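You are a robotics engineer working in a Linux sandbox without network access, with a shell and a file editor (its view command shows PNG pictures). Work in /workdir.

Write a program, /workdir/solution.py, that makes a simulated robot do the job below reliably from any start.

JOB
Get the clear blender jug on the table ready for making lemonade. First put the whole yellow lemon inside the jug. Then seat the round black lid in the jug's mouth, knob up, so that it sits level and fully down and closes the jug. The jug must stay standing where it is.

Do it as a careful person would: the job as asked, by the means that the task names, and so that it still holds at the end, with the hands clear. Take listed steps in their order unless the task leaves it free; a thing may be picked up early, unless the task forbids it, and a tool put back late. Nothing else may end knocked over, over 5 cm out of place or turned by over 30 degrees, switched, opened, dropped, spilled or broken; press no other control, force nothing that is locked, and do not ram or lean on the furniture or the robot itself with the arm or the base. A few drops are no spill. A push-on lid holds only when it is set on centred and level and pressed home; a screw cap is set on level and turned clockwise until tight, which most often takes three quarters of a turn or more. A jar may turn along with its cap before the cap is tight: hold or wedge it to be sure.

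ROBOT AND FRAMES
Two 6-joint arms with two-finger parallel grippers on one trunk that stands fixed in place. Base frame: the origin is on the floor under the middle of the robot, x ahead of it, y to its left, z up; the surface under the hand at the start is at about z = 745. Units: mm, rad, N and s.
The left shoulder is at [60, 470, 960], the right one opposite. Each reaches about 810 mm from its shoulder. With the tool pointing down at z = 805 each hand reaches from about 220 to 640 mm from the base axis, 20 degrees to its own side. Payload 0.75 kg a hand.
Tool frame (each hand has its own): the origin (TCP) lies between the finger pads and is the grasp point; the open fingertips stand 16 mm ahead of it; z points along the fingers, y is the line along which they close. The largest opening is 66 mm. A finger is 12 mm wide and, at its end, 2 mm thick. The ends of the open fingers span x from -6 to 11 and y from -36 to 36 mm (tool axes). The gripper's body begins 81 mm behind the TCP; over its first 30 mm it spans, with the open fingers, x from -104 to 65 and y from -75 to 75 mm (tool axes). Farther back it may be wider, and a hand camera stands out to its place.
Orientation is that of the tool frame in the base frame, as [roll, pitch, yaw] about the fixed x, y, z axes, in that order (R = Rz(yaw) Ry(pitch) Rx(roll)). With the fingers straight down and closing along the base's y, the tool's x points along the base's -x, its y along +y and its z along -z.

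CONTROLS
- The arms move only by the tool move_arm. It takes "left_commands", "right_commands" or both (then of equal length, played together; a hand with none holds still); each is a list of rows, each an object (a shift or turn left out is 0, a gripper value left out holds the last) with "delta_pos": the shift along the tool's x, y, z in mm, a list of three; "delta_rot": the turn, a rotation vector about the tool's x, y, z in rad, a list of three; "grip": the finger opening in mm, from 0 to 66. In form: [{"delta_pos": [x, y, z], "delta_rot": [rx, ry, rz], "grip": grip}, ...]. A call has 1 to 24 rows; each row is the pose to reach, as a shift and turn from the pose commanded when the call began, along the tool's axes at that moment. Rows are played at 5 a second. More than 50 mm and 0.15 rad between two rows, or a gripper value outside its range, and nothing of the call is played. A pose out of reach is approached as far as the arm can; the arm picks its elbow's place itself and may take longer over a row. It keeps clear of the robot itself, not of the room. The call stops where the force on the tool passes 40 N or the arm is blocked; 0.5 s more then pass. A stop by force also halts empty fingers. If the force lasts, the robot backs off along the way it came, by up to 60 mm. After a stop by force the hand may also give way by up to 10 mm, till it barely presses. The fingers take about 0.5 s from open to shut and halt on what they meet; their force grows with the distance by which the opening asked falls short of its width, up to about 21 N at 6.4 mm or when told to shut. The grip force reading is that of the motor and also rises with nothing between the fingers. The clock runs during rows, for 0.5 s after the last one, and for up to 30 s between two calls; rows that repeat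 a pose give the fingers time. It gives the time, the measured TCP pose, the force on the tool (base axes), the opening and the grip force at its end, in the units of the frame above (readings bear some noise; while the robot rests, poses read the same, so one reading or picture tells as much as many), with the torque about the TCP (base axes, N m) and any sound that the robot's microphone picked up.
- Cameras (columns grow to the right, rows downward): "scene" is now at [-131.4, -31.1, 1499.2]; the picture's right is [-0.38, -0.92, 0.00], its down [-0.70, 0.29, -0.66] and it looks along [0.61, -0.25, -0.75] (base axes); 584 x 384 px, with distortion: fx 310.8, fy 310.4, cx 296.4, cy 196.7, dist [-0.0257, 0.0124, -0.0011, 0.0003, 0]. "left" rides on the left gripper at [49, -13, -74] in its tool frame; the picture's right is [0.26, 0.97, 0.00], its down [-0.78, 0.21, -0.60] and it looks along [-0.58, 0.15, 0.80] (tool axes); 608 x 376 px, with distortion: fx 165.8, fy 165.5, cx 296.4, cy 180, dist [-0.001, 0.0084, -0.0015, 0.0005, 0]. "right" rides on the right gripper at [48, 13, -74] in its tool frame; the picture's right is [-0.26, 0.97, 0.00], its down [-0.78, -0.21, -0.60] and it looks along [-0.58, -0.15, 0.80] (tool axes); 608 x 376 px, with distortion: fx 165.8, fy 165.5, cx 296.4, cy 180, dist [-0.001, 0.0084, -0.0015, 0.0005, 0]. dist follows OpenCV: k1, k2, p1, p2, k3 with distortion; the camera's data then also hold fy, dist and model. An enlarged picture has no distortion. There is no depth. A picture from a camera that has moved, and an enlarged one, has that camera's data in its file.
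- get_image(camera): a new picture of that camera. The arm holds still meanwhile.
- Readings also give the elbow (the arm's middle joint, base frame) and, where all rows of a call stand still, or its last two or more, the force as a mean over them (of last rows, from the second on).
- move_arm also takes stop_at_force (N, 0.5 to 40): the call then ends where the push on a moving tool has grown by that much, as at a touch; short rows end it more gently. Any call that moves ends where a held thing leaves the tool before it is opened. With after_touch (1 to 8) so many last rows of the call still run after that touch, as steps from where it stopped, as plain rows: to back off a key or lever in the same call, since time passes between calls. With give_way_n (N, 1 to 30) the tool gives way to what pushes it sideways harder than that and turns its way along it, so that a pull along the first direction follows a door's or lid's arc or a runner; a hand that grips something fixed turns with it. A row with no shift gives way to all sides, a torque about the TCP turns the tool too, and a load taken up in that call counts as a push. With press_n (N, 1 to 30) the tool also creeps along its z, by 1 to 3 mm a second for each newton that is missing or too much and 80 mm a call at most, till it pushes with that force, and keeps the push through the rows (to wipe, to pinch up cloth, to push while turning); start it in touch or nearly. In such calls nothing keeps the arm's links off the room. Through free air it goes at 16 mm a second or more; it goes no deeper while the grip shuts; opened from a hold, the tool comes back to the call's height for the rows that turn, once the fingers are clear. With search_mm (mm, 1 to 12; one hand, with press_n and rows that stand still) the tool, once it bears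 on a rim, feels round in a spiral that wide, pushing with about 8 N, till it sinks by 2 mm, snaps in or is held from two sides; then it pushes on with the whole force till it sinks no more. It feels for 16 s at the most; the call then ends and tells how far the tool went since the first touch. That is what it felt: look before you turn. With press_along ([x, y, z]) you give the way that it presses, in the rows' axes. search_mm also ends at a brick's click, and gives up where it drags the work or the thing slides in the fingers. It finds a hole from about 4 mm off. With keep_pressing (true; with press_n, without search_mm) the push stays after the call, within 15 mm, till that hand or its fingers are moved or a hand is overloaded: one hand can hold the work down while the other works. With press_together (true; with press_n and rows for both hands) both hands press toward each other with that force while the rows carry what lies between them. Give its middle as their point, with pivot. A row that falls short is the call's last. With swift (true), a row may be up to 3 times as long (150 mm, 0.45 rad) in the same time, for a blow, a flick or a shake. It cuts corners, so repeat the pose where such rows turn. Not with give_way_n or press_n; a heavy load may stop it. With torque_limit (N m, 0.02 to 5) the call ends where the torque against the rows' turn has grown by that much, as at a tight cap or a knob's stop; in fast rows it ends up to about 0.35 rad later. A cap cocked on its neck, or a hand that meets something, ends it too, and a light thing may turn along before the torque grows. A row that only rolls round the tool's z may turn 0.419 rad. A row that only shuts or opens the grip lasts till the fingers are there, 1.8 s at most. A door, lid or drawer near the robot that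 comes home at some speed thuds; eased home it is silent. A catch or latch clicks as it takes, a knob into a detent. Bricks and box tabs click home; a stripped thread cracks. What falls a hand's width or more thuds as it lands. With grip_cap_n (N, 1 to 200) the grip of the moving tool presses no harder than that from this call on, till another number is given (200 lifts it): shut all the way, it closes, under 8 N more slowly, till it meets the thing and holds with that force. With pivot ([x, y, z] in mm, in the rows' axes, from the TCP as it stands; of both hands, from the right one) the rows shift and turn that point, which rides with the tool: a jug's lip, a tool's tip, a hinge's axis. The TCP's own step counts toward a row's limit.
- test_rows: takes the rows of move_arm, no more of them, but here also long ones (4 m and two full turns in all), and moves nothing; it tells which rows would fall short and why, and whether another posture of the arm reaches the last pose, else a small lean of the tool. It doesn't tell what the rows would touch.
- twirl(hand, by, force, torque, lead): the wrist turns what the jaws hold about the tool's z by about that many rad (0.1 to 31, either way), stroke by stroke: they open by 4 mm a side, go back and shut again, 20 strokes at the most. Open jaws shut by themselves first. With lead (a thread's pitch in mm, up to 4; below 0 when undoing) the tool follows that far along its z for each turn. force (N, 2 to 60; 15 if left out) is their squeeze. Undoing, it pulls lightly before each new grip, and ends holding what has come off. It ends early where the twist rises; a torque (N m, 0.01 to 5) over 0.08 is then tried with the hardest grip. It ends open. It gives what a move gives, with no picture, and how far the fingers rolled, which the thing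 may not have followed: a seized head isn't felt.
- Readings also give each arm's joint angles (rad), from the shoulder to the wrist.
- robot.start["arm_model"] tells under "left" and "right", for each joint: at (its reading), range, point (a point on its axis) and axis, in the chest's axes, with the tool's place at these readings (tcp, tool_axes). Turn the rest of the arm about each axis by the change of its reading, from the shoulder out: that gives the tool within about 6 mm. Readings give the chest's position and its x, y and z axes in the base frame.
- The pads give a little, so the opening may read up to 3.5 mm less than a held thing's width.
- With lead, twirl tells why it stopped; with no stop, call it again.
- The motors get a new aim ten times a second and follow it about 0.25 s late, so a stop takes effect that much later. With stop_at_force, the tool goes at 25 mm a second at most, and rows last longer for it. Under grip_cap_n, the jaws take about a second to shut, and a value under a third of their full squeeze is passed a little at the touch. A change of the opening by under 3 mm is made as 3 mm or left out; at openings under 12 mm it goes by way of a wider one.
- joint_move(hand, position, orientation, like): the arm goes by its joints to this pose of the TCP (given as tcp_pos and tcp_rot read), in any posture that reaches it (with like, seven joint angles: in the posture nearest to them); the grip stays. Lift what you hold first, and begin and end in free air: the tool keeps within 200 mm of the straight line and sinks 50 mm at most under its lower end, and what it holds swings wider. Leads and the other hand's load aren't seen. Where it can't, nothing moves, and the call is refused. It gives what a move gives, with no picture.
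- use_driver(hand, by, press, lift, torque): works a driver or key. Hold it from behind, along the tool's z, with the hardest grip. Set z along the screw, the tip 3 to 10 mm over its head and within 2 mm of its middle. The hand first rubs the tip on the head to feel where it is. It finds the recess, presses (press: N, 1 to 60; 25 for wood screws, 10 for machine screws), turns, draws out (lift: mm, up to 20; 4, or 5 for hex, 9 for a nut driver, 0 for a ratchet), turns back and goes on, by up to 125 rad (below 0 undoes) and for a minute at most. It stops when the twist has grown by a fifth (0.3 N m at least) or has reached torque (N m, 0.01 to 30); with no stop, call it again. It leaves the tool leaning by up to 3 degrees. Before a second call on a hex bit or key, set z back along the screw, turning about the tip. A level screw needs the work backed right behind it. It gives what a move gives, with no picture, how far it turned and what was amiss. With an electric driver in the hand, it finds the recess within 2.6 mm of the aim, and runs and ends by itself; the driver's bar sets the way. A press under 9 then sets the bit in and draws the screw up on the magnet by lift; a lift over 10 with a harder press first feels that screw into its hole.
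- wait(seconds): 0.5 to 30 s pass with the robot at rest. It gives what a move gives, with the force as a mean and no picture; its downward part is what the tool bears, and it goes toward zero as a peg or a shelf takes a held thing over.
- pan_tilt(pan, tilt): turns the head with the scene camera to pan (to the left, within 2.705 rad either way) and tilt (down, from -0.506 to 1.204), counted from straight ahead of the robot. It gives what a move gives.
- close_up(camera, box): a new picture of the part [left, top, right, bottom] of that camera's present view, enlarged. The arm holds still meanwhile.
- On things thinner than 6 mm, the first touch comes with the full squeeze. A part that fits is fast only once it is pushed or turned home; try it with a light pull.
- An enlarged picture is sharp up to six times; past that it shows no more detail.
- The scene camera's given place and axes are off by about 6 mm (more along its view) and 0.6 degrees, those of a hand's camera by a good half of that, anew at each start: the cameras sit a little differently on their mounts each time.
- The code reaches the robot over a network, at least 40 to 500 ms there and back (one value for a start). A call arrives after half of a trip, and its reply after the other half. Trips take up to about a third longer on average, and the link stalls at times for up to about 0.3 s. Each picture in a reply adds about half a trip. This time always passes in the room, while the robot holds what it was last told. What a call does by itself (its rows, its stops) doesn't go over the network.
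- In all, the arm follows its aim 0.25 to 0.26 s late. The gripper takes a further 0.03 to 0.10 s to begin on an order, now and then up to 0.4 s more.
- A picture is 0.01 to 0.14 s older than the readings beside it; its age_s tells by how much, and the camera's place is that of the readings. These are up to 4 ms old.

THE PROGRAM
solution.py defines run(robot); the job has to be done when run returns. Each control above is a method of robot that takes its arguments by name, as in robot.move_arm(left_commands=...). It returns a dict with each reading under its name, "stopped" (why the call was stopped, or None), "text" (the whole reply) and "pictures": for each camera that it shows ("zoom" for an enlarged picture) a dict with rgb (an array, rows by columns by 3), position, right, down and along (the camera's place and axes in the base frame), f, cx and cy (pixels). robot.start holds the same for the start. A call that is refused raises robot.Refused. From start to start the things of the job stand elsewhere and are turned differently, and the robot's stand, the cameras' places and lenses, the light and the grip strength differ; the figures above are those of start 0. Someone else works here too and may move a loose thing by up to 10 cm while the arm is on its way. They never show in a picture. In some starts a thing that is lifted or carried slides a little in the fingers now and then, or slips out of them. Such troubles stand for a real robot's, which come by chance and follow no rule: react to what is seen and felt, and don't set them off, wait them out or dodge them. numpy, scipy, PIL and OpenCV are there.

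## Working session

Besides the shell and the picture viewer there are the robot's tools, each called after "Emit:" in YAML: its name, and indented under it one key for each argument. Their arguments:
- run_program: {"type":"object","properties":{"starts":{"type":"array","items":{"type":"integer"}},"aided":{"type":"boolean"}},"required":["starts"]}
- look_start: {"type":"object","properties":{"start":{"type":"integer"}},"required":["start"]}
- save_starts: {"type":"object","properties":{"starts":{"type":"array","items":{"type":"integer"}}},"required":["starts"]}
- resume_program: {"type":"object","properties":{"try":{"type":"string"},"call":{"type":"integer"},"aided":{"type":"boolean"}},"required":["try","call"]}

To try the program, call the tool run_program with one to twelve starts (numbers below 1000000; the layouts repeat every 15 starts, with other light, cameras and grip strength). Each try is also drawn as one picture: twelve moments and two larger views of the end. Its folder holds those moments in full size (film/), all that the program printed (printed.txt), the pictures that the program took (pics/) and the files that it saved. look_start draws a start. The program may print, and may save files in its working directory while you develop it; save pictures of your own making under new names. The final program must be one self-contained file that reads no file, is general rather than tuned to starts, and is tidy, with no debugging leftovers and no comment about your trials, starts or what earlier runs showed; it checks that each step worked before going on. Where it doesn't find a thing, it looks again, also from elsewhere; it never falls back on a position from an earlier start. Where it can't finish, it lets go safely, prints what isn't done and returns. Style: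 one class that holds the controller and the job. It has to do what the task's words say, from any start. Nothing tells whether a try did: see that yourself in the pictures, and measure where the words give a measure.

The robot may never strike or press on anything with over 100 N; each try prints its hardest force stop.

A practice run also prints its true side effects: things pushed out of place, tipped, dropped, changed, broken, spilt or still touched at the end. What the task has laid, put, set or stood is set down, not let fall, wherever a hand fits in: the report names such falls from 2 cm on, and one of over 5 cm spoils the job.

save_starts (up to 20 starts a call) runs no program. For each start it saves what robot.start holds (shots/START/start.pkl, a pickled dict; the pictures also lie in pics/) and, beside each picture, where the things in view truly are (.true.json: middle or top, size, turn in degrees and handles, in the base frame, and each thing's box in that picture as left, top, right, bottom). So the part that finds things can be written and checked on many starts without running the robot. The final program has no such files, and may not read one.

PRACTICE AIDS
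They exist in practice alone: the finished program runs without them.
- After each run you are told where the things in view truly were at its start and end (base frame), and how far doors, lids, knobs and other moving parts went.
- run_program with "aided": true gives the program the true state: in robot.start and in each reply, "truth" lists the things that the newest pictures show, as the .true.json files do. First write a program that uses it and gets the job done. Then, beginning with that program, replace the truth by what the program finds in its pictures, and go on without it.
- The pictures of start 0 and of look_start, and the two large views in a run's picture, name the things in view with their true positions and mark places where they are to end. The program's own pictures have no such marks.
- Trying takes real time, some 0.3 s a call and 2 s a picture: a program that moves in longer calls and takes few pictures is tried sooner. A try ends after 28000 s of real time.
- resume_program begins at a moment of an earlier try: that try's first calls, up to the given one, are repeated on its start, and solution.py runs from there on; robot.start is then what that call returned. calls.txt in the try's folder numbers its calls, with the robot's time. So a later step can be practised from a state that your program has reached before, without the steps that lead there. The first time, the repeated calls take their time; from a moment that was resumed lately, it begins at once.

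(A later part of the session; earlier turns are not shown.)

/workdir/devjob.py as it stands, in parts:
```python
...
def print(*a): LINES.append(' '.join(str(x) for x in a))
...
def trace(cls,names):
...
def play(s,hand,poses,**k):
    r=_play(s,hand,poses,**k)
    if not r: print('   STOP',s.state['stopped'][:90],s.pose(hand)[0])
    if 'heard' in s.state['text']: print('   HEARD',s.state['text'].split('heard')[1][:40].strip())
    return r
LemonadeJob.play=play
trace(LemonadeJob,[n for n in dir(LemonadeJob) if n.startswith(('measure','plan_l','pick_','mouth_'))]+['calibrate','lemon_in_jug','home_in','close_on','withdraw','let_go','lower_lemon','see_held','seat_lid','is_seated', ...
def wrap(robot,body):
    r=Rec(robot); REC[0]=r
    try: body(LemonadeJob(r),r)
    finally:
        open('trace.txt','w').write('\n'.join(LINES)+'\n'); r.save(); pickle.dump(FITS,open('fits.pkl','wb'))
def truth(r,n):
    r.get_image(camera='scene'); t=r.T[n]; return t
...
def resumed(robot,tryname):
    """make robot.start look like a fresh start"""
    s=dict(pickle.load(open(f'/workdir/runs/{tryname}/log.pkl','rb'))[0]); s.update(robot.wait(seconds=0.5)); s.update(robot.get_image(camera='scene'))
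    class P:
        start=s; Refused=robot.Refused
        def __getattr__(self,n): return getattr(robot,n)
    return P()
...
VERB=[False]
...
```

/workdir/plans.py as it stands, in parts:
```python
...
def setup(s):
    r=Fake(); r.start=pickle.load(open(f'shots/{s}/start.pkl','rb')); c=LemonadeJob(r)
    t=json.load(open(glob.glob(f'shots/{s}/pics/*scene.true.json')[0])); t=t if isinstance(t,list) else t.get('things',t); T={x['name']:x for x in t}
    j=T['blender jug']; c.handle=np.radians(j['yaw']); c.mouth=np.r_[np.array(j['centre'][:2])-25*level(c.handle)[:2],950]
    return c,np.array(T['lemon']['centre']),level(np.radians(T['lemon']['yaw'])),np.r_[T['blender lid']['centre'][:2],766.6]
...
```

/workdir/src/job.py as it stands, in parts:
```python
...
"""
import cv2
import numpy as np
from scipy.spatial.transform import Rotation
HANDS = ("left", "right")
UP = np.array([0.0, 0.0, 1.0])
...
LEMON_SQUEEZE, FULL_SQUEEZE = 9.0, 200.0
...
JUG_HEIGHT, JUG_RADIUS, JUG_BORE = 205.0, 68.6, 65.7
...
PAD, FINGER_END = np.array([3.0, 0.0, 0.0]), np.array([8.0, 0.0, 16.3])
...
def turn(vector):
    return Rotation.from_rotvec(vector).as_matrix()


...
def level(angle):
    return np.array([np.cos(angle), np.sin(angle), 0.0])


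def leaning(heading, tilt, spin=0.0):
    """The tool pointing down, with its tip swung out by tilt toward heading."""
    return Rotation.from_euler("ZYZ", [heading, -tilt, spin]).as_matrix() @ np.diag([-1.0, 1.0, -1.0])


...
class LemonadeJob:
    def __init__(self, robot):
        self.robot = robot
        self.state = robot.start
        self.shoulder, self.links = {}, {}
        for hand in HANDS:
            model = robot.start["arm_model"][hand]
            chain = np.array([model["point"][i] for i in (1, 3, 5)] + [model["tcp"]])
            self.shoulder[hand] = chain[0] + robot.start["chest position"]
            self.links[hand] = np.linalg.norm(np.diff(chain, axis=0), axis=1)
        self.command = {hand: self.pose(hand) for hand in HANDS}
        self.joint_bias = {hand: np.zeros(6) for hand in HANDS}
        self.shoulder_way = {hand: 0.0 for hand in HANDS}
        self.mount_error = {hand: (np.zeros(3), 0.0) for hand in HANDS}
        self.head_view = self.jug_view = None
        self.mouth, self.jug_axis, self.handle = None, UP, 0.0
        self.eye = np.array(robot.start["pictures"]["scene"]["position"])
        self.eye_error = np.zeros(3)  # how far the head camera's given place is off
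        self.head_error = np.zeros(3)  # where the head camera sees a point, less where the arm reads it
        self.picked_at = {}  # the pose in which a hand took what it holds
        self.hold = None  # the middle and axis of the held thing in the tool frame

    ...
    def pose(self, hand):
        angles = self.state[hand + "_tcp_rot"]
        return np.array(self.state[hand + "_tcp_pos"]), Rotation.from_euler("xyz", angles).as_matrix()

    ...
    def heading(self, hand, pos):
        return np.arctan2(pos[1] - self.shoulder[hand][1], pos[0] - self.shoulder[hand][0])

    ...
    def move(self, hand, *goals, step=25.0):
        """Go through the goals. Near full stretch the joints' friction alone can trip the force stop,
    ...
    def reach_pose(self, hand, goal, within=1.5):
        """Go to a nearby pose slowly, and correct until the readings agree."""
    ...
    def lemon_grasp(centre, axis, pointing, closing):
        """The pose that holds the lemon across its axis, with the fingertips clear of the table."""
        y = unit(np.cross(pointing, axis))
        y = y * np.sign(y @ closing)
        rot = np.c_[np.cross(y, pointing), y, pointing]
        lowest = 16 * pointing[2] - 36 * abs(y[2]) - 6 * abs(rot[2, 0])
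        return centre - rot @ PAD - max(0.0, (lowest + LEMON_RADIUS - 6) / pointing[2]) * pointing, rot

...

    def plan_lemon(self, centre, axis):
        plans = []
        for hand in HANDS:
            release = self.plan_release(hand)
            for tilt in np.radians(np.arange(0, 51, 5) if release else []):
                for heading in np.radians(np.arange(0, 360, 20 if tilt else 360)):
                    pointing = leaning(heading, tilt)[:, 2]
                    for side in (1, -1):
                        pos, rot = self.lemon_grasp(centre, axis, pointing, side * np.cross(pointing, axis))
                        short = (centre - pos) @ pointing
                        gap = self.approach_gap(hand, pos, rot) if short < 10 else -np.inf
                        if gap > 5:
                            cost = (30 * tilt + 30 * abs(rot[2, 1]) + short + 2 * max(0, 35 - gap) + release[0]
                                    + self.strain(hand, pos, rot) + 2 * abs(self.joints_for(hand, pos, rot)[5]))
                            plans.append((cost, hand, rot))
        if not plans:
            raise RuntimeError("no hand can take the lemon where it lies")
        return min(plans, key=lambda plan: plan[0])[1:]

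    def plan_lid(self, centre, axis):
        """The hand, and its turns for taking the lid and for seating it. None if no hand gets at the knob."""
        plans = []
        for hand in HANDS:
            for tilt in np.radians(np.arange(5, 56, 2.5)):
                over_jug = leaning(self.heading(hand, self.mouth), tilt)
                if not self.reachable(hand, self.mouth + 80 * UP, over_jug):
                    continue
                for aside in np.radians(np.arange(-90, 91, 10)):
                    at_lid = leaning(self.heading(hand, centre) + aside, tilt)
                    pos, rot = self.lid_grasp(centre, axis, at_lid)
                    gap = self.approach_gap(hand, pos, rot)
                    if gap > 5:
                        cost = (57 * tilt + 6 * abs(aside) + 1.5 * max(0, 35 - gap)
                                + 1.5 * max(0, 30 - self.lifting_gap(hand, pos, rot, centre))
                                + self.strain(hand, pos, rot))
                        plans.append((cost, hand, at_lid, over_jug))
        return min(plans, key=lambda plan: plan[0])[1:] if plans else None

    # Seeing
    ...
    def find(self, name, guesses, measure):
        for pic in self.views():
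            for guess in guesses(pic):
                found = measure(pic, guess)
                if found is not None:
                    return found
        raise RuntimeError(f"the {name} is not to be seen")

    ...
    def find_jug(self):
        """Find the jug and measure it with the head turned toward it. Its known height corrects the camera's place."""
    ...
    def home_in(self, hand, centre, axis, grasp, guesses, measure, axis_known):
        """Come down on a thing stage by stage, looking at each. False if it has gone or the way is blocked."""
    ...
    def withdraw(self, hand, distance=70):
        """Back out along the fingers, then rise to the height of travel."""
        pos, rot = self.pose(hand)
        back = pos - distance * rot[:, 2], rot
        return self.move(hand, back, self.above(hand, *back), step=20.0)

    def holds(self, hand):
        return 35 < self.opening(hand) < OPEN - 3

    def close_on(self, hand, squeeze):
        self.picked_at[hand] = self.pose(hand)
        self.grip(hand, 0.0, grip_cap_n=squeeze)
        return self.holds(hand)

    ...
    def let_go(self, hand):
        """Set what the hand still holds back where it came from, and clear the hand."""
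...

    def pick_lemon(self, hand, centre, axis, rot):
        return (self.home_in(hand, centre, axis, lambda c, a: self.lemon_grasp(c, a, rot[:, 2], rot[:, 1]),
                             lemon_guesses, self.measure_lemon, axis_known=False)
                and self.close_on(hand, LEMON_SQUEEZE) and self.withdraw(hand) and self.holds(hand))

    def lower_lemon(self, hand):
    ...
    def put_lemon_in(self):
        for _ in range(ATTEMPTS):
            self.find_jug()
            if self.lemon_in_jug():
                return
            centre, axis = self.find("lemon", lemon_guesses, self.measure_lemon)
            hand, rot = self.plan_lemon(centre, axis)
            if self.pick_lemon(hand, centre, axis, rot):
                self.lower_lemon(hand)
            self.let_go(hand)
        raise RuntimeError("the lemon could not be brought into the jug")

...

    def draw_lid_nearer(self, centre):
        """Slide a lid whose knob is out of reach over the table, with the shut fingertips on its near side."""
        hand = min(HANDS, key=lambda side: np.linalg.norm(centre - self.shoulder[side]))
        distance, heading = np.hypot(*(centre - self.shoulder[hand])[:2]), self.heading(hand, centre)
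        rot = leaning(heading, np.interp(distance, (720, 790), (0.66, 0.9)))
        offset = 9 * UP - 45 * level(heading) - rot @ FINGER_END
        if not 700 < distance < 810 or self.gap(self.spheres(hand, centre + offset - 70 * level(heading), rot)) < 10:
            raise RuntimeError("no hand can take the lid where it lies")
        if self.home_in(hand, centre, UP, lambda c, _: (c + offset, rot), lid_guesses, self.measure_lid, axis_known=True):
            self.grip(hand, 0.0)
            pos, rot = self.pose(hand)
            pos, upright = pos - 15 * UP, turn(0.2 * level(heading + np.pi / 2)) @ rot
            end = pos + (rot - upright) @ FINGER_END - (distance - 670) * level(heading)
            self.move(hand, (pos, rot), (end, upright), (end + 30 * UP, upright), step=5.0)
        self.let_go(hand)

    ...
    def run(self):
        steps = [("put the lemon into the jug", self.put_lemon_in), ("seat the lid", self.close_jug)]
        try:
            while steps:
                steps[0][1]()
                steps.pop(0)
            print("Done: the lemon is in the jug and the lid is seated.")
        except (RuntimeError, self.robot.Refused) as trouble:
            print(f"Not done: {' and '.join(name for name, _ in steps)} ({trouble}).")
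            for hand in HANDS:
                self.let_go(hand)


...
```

```bash
cd /workdir && cat > solution.py <<'E'
import sys; sys.path[:0]=['/workdir']
from devjob import *
def run(robot): wrap(resumed(robot,'010_start6'),body)
def body(c,r):
    h='right'
    def lid(): return np.array(truth(r,'blender lid')['centre'])
    p0,R0=c.pose(h); l0=lid(); way=level(c.heading(h,p0))
    for k,(mode,val,tilt,grip) in enumerate([('pos',25,0,0),('press',10,0,0),('press',16,.05,0),('pos',25,.1,66),('pos',15,.2,0),('pos',30,.2,0),('press',6,.25,0),('press',12,.3,0)]):
        l=lid(); R=turn(tilt*np.cross(UP,way))@R0; p=p0+(l-l0)+(R0-R)@FINGER_END
        c.move(h,(p+15*UP,R)); c.grip(h,grip); c.reach_pose(h,(p,R)); F0=np.array(c.state[h+'_contact_force'])
        if mode=='pos':
            c.move(h,(p-val*UP,R),step=5); F1=np.array(c.state[h+'_contact_force'])
            c.move(h,(p-val*UP-30*way,R),step=5)
        else:
            q,Q=c.command[h]; al=(Q.T@-UP).tolist()
            c.play(h,[(q,Q)]*8+[(q-d*way,Q) for d in np.arange(3,31,3)]+[(q-30*way,Q)]*2,press_n=val,press_along=al); F1=None
            c.command[h]=c.pose(h)
        print(mode,val,tilt,grip,'F',F0,F1,c.state[h+'_contact_force'],'tcp moved',c.pose(h)[0]-p,'lid moved',lid()-l,'tilt',r.T['blender lid']['tilt'])
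        c.move(h,(c.pose(h)[0]+25*UP,R),step=8)
        print('   after',lid()-l)
E
```

```text
(no output)
```

Emit:
resume_program:
  try: "011_start6"
  call: 164
  aided: true

```text
start 6: the program ran to its end; ended at 399 s after 105 calls; force stops 1, the hardest at 40 N; side effects: none; picture: runs/012_start6/film.png
truly, at the start (base frame, mm): lemon middle [318.0, 13.0, 773.0], turned 10.0 degrees; blender jug middle [361.0, -139.0, 848.0], turned -163.0 degrees; blender lid middle [693.0, -185.0, 764.0], turned -16.0 degrees; empty cherry can middle [430.0, 450.0, 806.0], turned -40.0 degrees; label maker clear key middle [338.0, 355.0, 774.0], slid to -0.0 (shut 0.0, open 2.0); label maker a key middle [382.0, 365.0, 774.0], slid to -0.0 (shut 0.0, open 2.0); label maker q key middle [402.0, 375.0, 774.0], slid to -0.0 (shut 0.0, open 2.0); label maker z key middle [362.0, 345.0, 774.0], slid to -0.0 (shut 0.0, open 2.0); label maker s key middle [382.0, 345.0, 774.0], slid to -0.0 (shut 0.0, open 2.0); label maker w key middle [402.0, 355.0, 774.0], slid to -0.0 (shut 0.0, open 2.0); label maker x key middle [362.0, 325.0, 774.0], slid to -0.0 (shut 0.0, open 2.0); label maker d key middle [382.0, 325.0, 774.0], slid to -0.0 (shut 0.0, open 2.0); label maker e key middle [402.0, 335.0, 774.0], slid to -0.0 (shut 0.0, open 2.0); label maker c key middle [362.0, 305.0, 774.0], slid to -0.0 (shut 0.0, open 2.0); label maker f key middle [382.0, 305.0, 774.0], slid to -0.0 (shut 0.0, open 2.0); label maker r key middle [402.0, 315.0, 774.0], slid to -0.0 (shut 0.0, open 2.0)
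truly, at the end (base frame, mm): lemon middle [396.0, -156.0, 802.0], turned 41.0 degrees; blender jug middle [361.0, -139.0, 848.0], turned -163.0 degrees; blender lid middle [663.0, -172.0, 764.0], turned -10.0 degrees; sugar pourer middle [750.0, 110.0, 812.0], turned -90.0 degrees; empty ginger can middle [950.0, -100.0, 806.0], turned 10.0 degrees; empty cherry can middle [430.0, 450.0, 806.0], turned -40.0 degrees; label maker clear key middle [338.0, 355.0, 774.0], slid to -0.0 (shut 0.0, open 2.0); label maker a key middle [382.0, 365.0, 774.0], slid to -0.0 (shut 0.0, open 2.0); label maker q key middle [402.0, 375.0, 774.0], slid to -0.0 (shut 0.0, open 2.0); label maker z key middle [362.0, 345.0, 774.0], slid to -0.0 (shut 0.0, open 2.0); label maker s key middle [382.0, 345.0, 774.0], slid to -0.0 (shut 0.0, open 2.0); label maker w key middle [402.0, 355.0, 774.0], slid to -0.0 (shut 0.0, open 2.0); label maker x key middle [362.0, 325.0, 774.0], slid to -0.0 (shut 0.0, open 2.0); label maker d key middle [382.0, 325.0, 774.0], slid to -0.0 (shut 0.0, open 2.0); label maker e key middle [402.0, 335.0, 774.0], slid to -0.0 (shut 0.0, open 2.0); salt shaker middle [850.0, 130.0, 789.0], turned -90.0 degrees
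truly, parts that move: label maker clear key slides from 0 (shut) to 2 (open) mm: -0 at the start, -0 to -0 on the way, -0 at the end; label maker a key slides from 0 (shut) to 2 (open) mm: -0 at the start, -0 to -0 on the way, -0 at the end; label maker q key slides from 0 (shut) to 2 (open) mm: -0 at the start, -0 to -0 on the way, -0 at the end; label maker z key slides from 0 (shut) to 2 (open) mm: -0 at the start, -0 to -0 on the way, -0 at the end; label maker s key slides from 0 (shut) to 2 (open) mm: -0 at the start, -0 to -0 on the way, -0 at the end; label maker w key slides from 0 (shut) to 2 (open) mm: -0 at the start, -0 to -0 on the way, -0 at the end; label maker x key slides from 0 (shut) to 2 (open) mm: -0 at the start, -0 to -0 on the way, -0 at the end; label maker d key slides from 0 (shut) to 2 (open) mm: -0 at the start, -0 to -0 on the way, -0 at the end
```

```bash
cd /workdir && sed -n 160,170p runs/011_start6/calls.txt; cat runs/012*/trace.txt
```

```text
160 212.9 s move_arm
161 213.3 s get_image
162 214.0 s close_up
163 214.7 s close_up
164 221.6 s move_arm
165 223.8 s move_arm
166 229.6 s move_arm
167 232.5 s move_arm
168 235.4 s move_arm
169 237.6 s move_arm
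170 240.8 s move_arm
pos 25 0 0 F [-7.6 -2.3  6.1] [ 2.   0.9 11.9] [20.4, 8.0, 3.2] tcp moved [-19.2 -10.1  -4.2] lid moved [0. 0. 1.] tilt 0
   after [0. 0. 0.]
press 10 0 0 F [-4.7 -2.6 -4.4] None [10.3, 0.4, 14.3] tcp moved [-7.  -3.6 -5. ] lid moved [2. 1. 0.] tilt 0
   after [2. 1. 0.]
press 16 0.05 0 F [10.3  5.9 12.6] None [22.9, 11.0, 13.5] tcp moved [-6.7 -1.8 -4.3] lid moved [2. 1. 1.] tilt 0
   after [-1. -1.  1.]
   STOP stopped in row 4 (right hand): the force on the tool passed its limit at 40 N (the reading [ 703.9 -150.8  788.3]
pos 25 0.1 66 F [-23.6  -9.3  21.7] [-28.7 -13.3   8.4] [25.3, 11.6, -2.9] tcp moved [-23.7 -11.1  -4.9] lid moved [-15. -29.  -1.] tilt 0
   after [-16. -30.  -1.]
pos 15 0.2 0 F [-29.2 -12.8   4.2] [-5.  -3.1  8.1] [25.1, 10.5, -3.2] tcp moved [-27.  -12.9  -3.6] lid moved [-20.  -7.   1.] tilt 0
   after [-21.  -8.   0.]
pos 30 0.2 0 F [2.9 0.9 1.9] [-16.5  -7.5  14.3] [21.5, 8.9, 1.2] tcp moved [-20.8  -7.9  -4. ] lid moved [-18.  -5.   1.] tilt 0
   after [-21.  -8.   0.]
press 6 0.25 0 F [-7.8 -3.9  3.5] None [18.1, 9.2, 10.4] tcp moved [-14.9  -7.8  -4.5] lid moved [-13.  -4.   1.] tilt 0
   after [-19.  -5.   0.]
press 12 0.3 0 F [21.6 10.7 -4.2] None [18.4, 8.8, 15.2] tcp moved [-12.5  -4.5  -4.8] lid moved [-11.  -1.   1.] tilt 0
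   after [-17.  -4.   0.]
```

```bash
cd /workdir && python3 - <<'E'
s=open('src/job.py').read()
def rep(a,b):
    global s
    assert s.count(a)==1,(s.count(a),a); s=s.replace(a,b)
rep("""        rot = leaning(heading, np.interp(distance, (720, 790), (0.66, 0.9)))
        offset = 9 * UP - 45 * level(heading) - rot @ FINGER_END
""","""        rot = leaning(heading, np.interp(distance, (735, 775), (0.66, 0.75)))
        offset = 9 * UP - np.interp(distance, (750, 785), (42, 54)) * level(heading) - rot @ FINGER_END
""")
rep("turn(0.2 * level(heading + np.pi / 2)) @ rot","turn(0.25 * level(heading + np.pi / 2)) @ rot")
rep("(distance - 670) * level(heading)","(distance - 675) * level(heading)")
open('src/job.py','w').write(s)
E
cat > solution.py <<'E'
import sys; sys.path[:0]=['/workdir']
from devjob import *
trace(LemonadeJob,['draw_lid_nearer'])
def run(robot): wrap(resumed(robot,'010_start6'),body)
def body(c,r):
    c.find_jug()
    VERB[0]=True
    for k in range(3):
        lid=c.find("lid", lid_guesses, c.measure_lid)
        if c.plan_lid(lid[0],UP): break
        c.draw_lid_nearer(lid[0])
E
```

```text
(no output)
```

Emit:
resume_program:
  try: "010_start6"
  call: 113
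  aided: true

```text
start 6: the program ran to its end; ended at 235 s after 51 calls; force stops 0; side effects: none; picture: runs/013_start6/film.png
truly, at the start (base frame, mm): lemon middle [318.0, 13.0, 773.0], turned 10.0 degrees; blender jug middle [361.0, -139.0, 848.0], turned -163.0 degrees; blender lid middle [693.0, -185.0, 764.0], turned -16.0 degrees; empty cherry can middle [430.0, 450.0, 806.0], turned -40.0 degrees; label maker clear key middle [338.0, 355.0, 774.0], slid to -0.0 (shut 0.0, open 2.0); label maker a key middle [382.0, 365.0, 774.0], slid to -0.0 (shut 0.0, open 2.0); label maker q key middle [402.0, 375.0, 774.0], slid to -0.0 (shut 0.0, open 2.0); label maker z key middle [362.0, 345.0, 774.0], slid to -0.0 (shut 0.0, open 2.0); label maker s key middle [382.0, 345.0, 774.0], slid to -0.0 (shut 0.0, open 2.0); label maker w key middle [402.0, 355.0, 774.0], slid to -0.0 (shut 0.0, open 2.0); label maker x key middle [362.0, 325.0, 774.0], slid to -0.0 (shut 0.0, open 2.0); label maker d key middle [382.0, 325.0, 774.0], slid to -0.0 (shut 0.0, open 2.0); label maker e key middle [402.0, 335.0, 774.0], slid to -0.0 (shut 0.0, open 2.0); label maker c key middle [362.0, 305.0, 774.0], slid to -0.0 (shut 0.0, open 2.0); label maker f key middle [382.0, 305.0, 774.0], slid to -0.0 (shut 0.0, open 2.0); label maker r key middle [402.0, 315.0, 774.0], slid to -0.0 (shut 0.0, open 2.0)
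truly, at the end (base frame, mm): lemon middle [396.0, -156.0, 802.0], turned 41.0 degrees; blender jug middle [361.0, -139.0, 848.0], turned -163.0 degrees; blender lid middle [664.0, -161.0, 764.0], turned -17.0 degrees; empty cherry can middle [430.0, 450.0, 806.0], turned -40.0 degrees; label maker clear key middle [338.0, 355.0, 774.0], slid to -0.0 (shut 0.0, open 2.0); label maker a key middle [382.0, 365.0, 774.0], slid to -0.0 (shut 0.0, open 2.0); label maker q key middle [402.0, 375.0, 774.0], slid to -0.0 (shut 0.0, open 2.0); label maker z key middle [362.0, 345.0, 774.0], slid to -0.0 (shut 0.0, open 2.0); label maker s key middle [382.0, 345.0, 774.0], slid to -0.0 (shut 0.0, open 2.0); label maker w key middle [402.0, 355.0, 774.0], slid to -0.0 (shut 0.0, open 2.0); label maker x key middle [362.0, 325.0, 774.0], slid to -0.0 (shut 0.0, open 2.0); label maker d key middle [382.0, 325.0, 774.0], slid to -0.0 (shut 0.0, open 2.0); label maker e key middle [402.0, 335.0, 774.0], slid to -0.0 (shut 0.0, open 2.0); label maker c key middle [362.0, 305.0, 774.0], slid to -0.0 (shut 0.0, open 2.0); label maker r key middle [402.0, 315.0, 774.0], slid to -0.0 (shut 0.0, open 2.0); label maker f key middle [382.0, 305.0, 774.0], slid to -0.0 (shut 0.0, open 2.0)
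truly, parts that move: label maker clear key slides from 0 (shut) to 2 (open) mm: -0 at the start, -0 to -0 on the way, -0 at the end; label maker a key slides from 0 (shut) to 2 (open) mm: -0 at the start, -0 to -0 on the way, -0 at the end; label maker q key slides from 0 (shut) to 2 (open) mm: -0 at the start, -0 to -0 on the way, -0 at the end; label maker z key slides from 0 (shut) to 2 (open) mm: -0 at the start, -0 to -0 on the way, -0 at the end; label maker s key slides from 0 (shut) to 2 (open) mm: -0 at the start, -0 to -0 on the way, -0 at the end; label maker w key slides from 0 (shut) to 2 (open) mm: -0 at the start, -0 to -0 on the way, -0 at the end; label maker x key slides from 0 (shut) to 2 (open) mm: -0 at the start, -0 to -0 on the way, -0 at the end; label maker d key slides from 0 (shut) to 2 (open) mm: -0 at the start, -0 to -0 on the way, -0 at the end
```

```bash
cd /workdir && grep -v calib runs/013*/trace.txt | cut -c1-150 | head -60
```

```text
[3] measure_jug (scene) -> ([ 367.9 -124.9  965.1] [0.001 0.002 1.   ] 3.40) match 0.56 0.70 TRUE [361.0, -139.0, 848.0] y-163.0 t0
[6] measure_jug (scene) -> ([ 367.2 -123.8  964.7] [0.001 0.002 1.   ] 3.46) match 0.60 0.67 TRUE [361.0, -139.0, 848.0] y-163.0 t0
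[9] measure_lid (scene) -> ([ 750.4 -109.8  766.8] [-0.008  0.003  1.   ]) match 0.94 TRUE [756.0, -117.0, 764.0] y-15.0 t0
[9] plan_lid ([ 750.4 -109.8  766.8]) -> None
   follow [ 328.8 -451.7 1147.3] -> [ 328.9 -451.8 1147.6] span 470 bend 1.83 F [6.2, 0.1, 3.1]
   follow [ 640.6 -167.  1030. ] -> [ 638.2 -169.8 1031.4] span 561 bend 0.84 F [-22.1, -11.9, -5.7]
[15] measure_lid (right) -> ([ 756.1 -108.7  766.3] [ 0.018 -0.031  0.999]) match 0.90 TRUE [756.0, -117.0, 764.0] y-15.0 t0
   follow [ 656.1 -169.8  937.1] -> [ 656.  -166.4  944.5] span 547 bend 0.60 F [4.1, 2.5, 5.5]
[19] measure_lid (right) -> ([ 759.6 -113.1  765.6] [ 0.008 -0.035  0.999]) match 0.93 TRUE [756.0, -117.0, 764.0] y-15.0 t0
   follow [ 668.5 -167.1  843.2] -> [ 667.1 -169.   842.2] span 542 bend 0.41 F [-12.3, -5.3, 4.6]
[23] measure_lid (right) -> ([ 762.7 -117.5  765.2] [ 0.008 -0.031  0.999]) match 0.91 TRUE [756.0, -117.0, 764.0] y-15.0 t0
   follow [ 685.6 -161.   824.5] -> [ 684.6 -161.7  822.8] span 560 bend 0.44 F [-24.6, -10.5, 3.5]
   follow [ 685.6 -161.   824.5] -> [ 686.2 -162.9  824. ] span 562 bend 0.45 F [-24.8, -11.8, 3.0]
   follow [ 685.6 -161.   824.5] -> [ 686.5 -163.2  824.1] span 562 bend 0.46 F [-23.6, -10.6, 2.5]
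   follow [ 685.6 -161.   824.5] -> [ 686.4 -162.4  824.4] span 562 bend 0.46 F [-24.2, -11.3, 3.7]
[30] measure_lid (right) -> ([ 762.8 -117.1  765.3] [ 0.009 -0.03   1.   ]) match 0.91 TRUE [756.0, -117.0, 764.0] y-15.0 t0
   follow [ 699.6 -153.1  807.6] -> [ 699.9 -154.3  807.9] span 577 bend 0.50 F [-28.0, -12.9, 4.2]
[34] measure_lid (right) -> ([ 763.1 -117.2  765.3] [ 0.008 -0.031  0.999]) match 0.87 TRUE [756.0, -117.0, 764.0] y-15.0 t0
   follow [ 712.9 -145.4  791.5] -> [ 713.1 -146.2  791. ] span 593 bend 0.58 F [-30.7, -16.3, 4.9]
[38] measure_lid (right) -> ([ 763.1 -116.8  765.1] [ 0.007 -0.032  0.999]) match 0.80 TRUE [756.0, -117.0, 764.0] y-15.0 t0
[38] home_in (right) -> True
   follow [ 713.2 -145.2  774.5] -> [ 715.4 -143.9  788.6] span 593 bend 0.55 F [2.4, -0.4, 5.7]
   follow [ 625.2 -191.1  775.3] -> [ 630.6 -185.9  789.2] span 537 bend 0.56 F [15.2, 7.1, -0.5]
   follow [ 625.2 -191.1  805.3] -> [ 622.1 -189.7  796.1] span 536 bend 0.62 F [15.3, 7.8, -9.1]
   follow [ 593.8 -206.9  858.7] -> [ 593.8 -205.1  857.2] span 511 bend 0.67 F [19.6, 9.4, -5.2]
   follow [ 593.8 -206.9 1030. ] -> [ 590.1 -205.6 1026.1] span 558 bend 1.15 F [-2.6, -0.2, -8.9]
[45] withdraw (right) -> True op 65.9 at [ 590.1 -205.6 1026.1]
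[45] let_go (right) -> None op 65.9 at [ 590.1 -205.6 1026.1]
[45] draw_lid_nearer ([ 750.4 -109.8  766.8]) -> None
   follow [ 590.1 -205.6 1030. ] -> [ 589.6 -206.3 1027.6] span 558 bend 1.16 F [-0.7, -0.1, -8.0]
   follow [ 330. -450. 1145.] -> [ 334.3 -449.6 1154.7] span 478 bend 1.85 F [13.3, 2.1, 8.8]
[49] measure_lid (scene) -> ([ 659.3 -153.8  767.3] [-0.008  0.002  1.   ]) match 0.83 TRUE [664.0, -161.0, 764.0] y-17.0 t0
[49] plan_lid ([ 659.3 -153.8  767.3]) -> (right R R)
```

```bash
cd /workdir && python3 - <<'E'
s=open('src/job.py').read()
def rep(a,b):
    global s
    assert s.count(a)==1,(s.count(a),a); s=s.replace(a,b)
rep('''    def plan_lemon(self, centre, axis):
        plans = []
''','''    def plan_lemon(self, centre, axis):
        """The hand and its turn for taking the lemon across this axis. None if no hand gets at it."""
        plans = []
''')
rep('''        if not plans:
            raise RuntimeError("no hand can take the lemon where it lies")
        return min(plans, key=lambda plan: plan[0])[1:]
''','''        return min(plans, key=lambda plan: plan[0])[1:] if plans else None
''')
rep('''    def pick_lemon(self, hand, centre, axis, rot):
        return (self.home_in(hand, centre, axis, lambda c, a: self.lemon_grasp(c, a, rot[:, 2], rot[:, 1]),
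                             lemon_guesses, self.measure_lemon, axis_known=False)
                and self.close_on(hand, LEMON_SQUEEZE) and self.withdraw(hand) and self.holds(hand))
''','''    def choose_lemon_grasp(self, centre, axis):
        """The hand and its grasp: square to the lemon's axis where a hand can get at it so, or else a little askew."""
        for askew in (np.eye(3), turn(0.45 * UP), turn(-0.45 * UP)):
            plan = self.plan_lemon(centre, askew @ axis)
            if plan is not None:
                hand, rot = plan
                return hand, lambda c, a: self.lemon_grasp(c, askew @ a, rot[:, 2], rot[:, 1])
        raise RuntimeError("no hand can take the lemon where it lies")

    def pick_lemon(self, hand, centre, axis, grasp):
        return (self.home_in(hand, centre, axis, grasp, lemon_guesses, self.measure_lemon, axis_known=False)
                and self.close_on(hand, LEMON_SQUEEZE) and self.withdraw(hand) and self.holds(hand))
''')
rep('''            hand, rot = self.plan_lemon(centre, axis)
            if self.pick_lemon(hand, centre, axis, rot):
''','''            hand, grasp = self.choose_lemon_grasp(centre, axis)
            if self.pick_lemon(hand, centre, axis, grasp):
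''')
rep('''            for hand in HANDS:
                self.let_go(hand)


def run''','''            for hand in HANDS:
                with contextlib.suppress(self.robot.Refused):
                    self.let_go(hand)


def run''')
rep("import cv2\nimport numpy","import contextlib\n\nimport cv2\nimport numpy")
rep("        except (RuntimeError, self.robot.Refused) as trouble:","        except (RuntimeError, ValueError, cv2.error, self.robot.Refused) as trouble:")
open('src/job.py','w').write(s)
E
cat > cover.py <<'E'
from plans import *
from multiprocessing import Pool
def one(s):
    c,L,a,D=setup(s); row=''
    for r in (60,100):
        for k in range(12):
            Q=L+r*level(k*np.pi/6)
            if np.hypot(*(Q-c.mouth)[:2])<45+JUG_RADIUS or Q[0]<200: row+='-'; continue
            try: c.choose_lemon_grasp(Q,a); row+='.'
            except RuntimeError: row+='X'
        row+=' '
    return f'{s:2d} '+row
if __name__=='__main__':
    print('\n'.join(Pool(2).map(one,[0,1,10,12,14])))
E
time OMP_NUM_THREADS=1 python3 cover.py
```

```text
 0 ............ .....------. 
 1 ............ .....---.--. 
10 ............ ..........XX 
12 ............ ............ 
14 X..........X XX.........X 
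real	0m34.338s
user	0m58.404s
sys	0m0.243s
```

```bash
cd /workdir && sed -i "s/n.startswith(('measure','plan_l','pick_','mouth_'))\]+\[/n.startswith(('measure','plan_l','pick_','mouth_'))]+['draw_lid_nearer',/" devjob.py && cat > solution.py <<'E'
import sys; sys.path[:0]=['/workdir']
from devjob import *
def run(robot): wrap(robot,body)
def body(c,r):
    c.run()
    r.tag='end'; r.get_image(camera='scene')
E
python3 -c "import solution"
```

```text
(no output)
```

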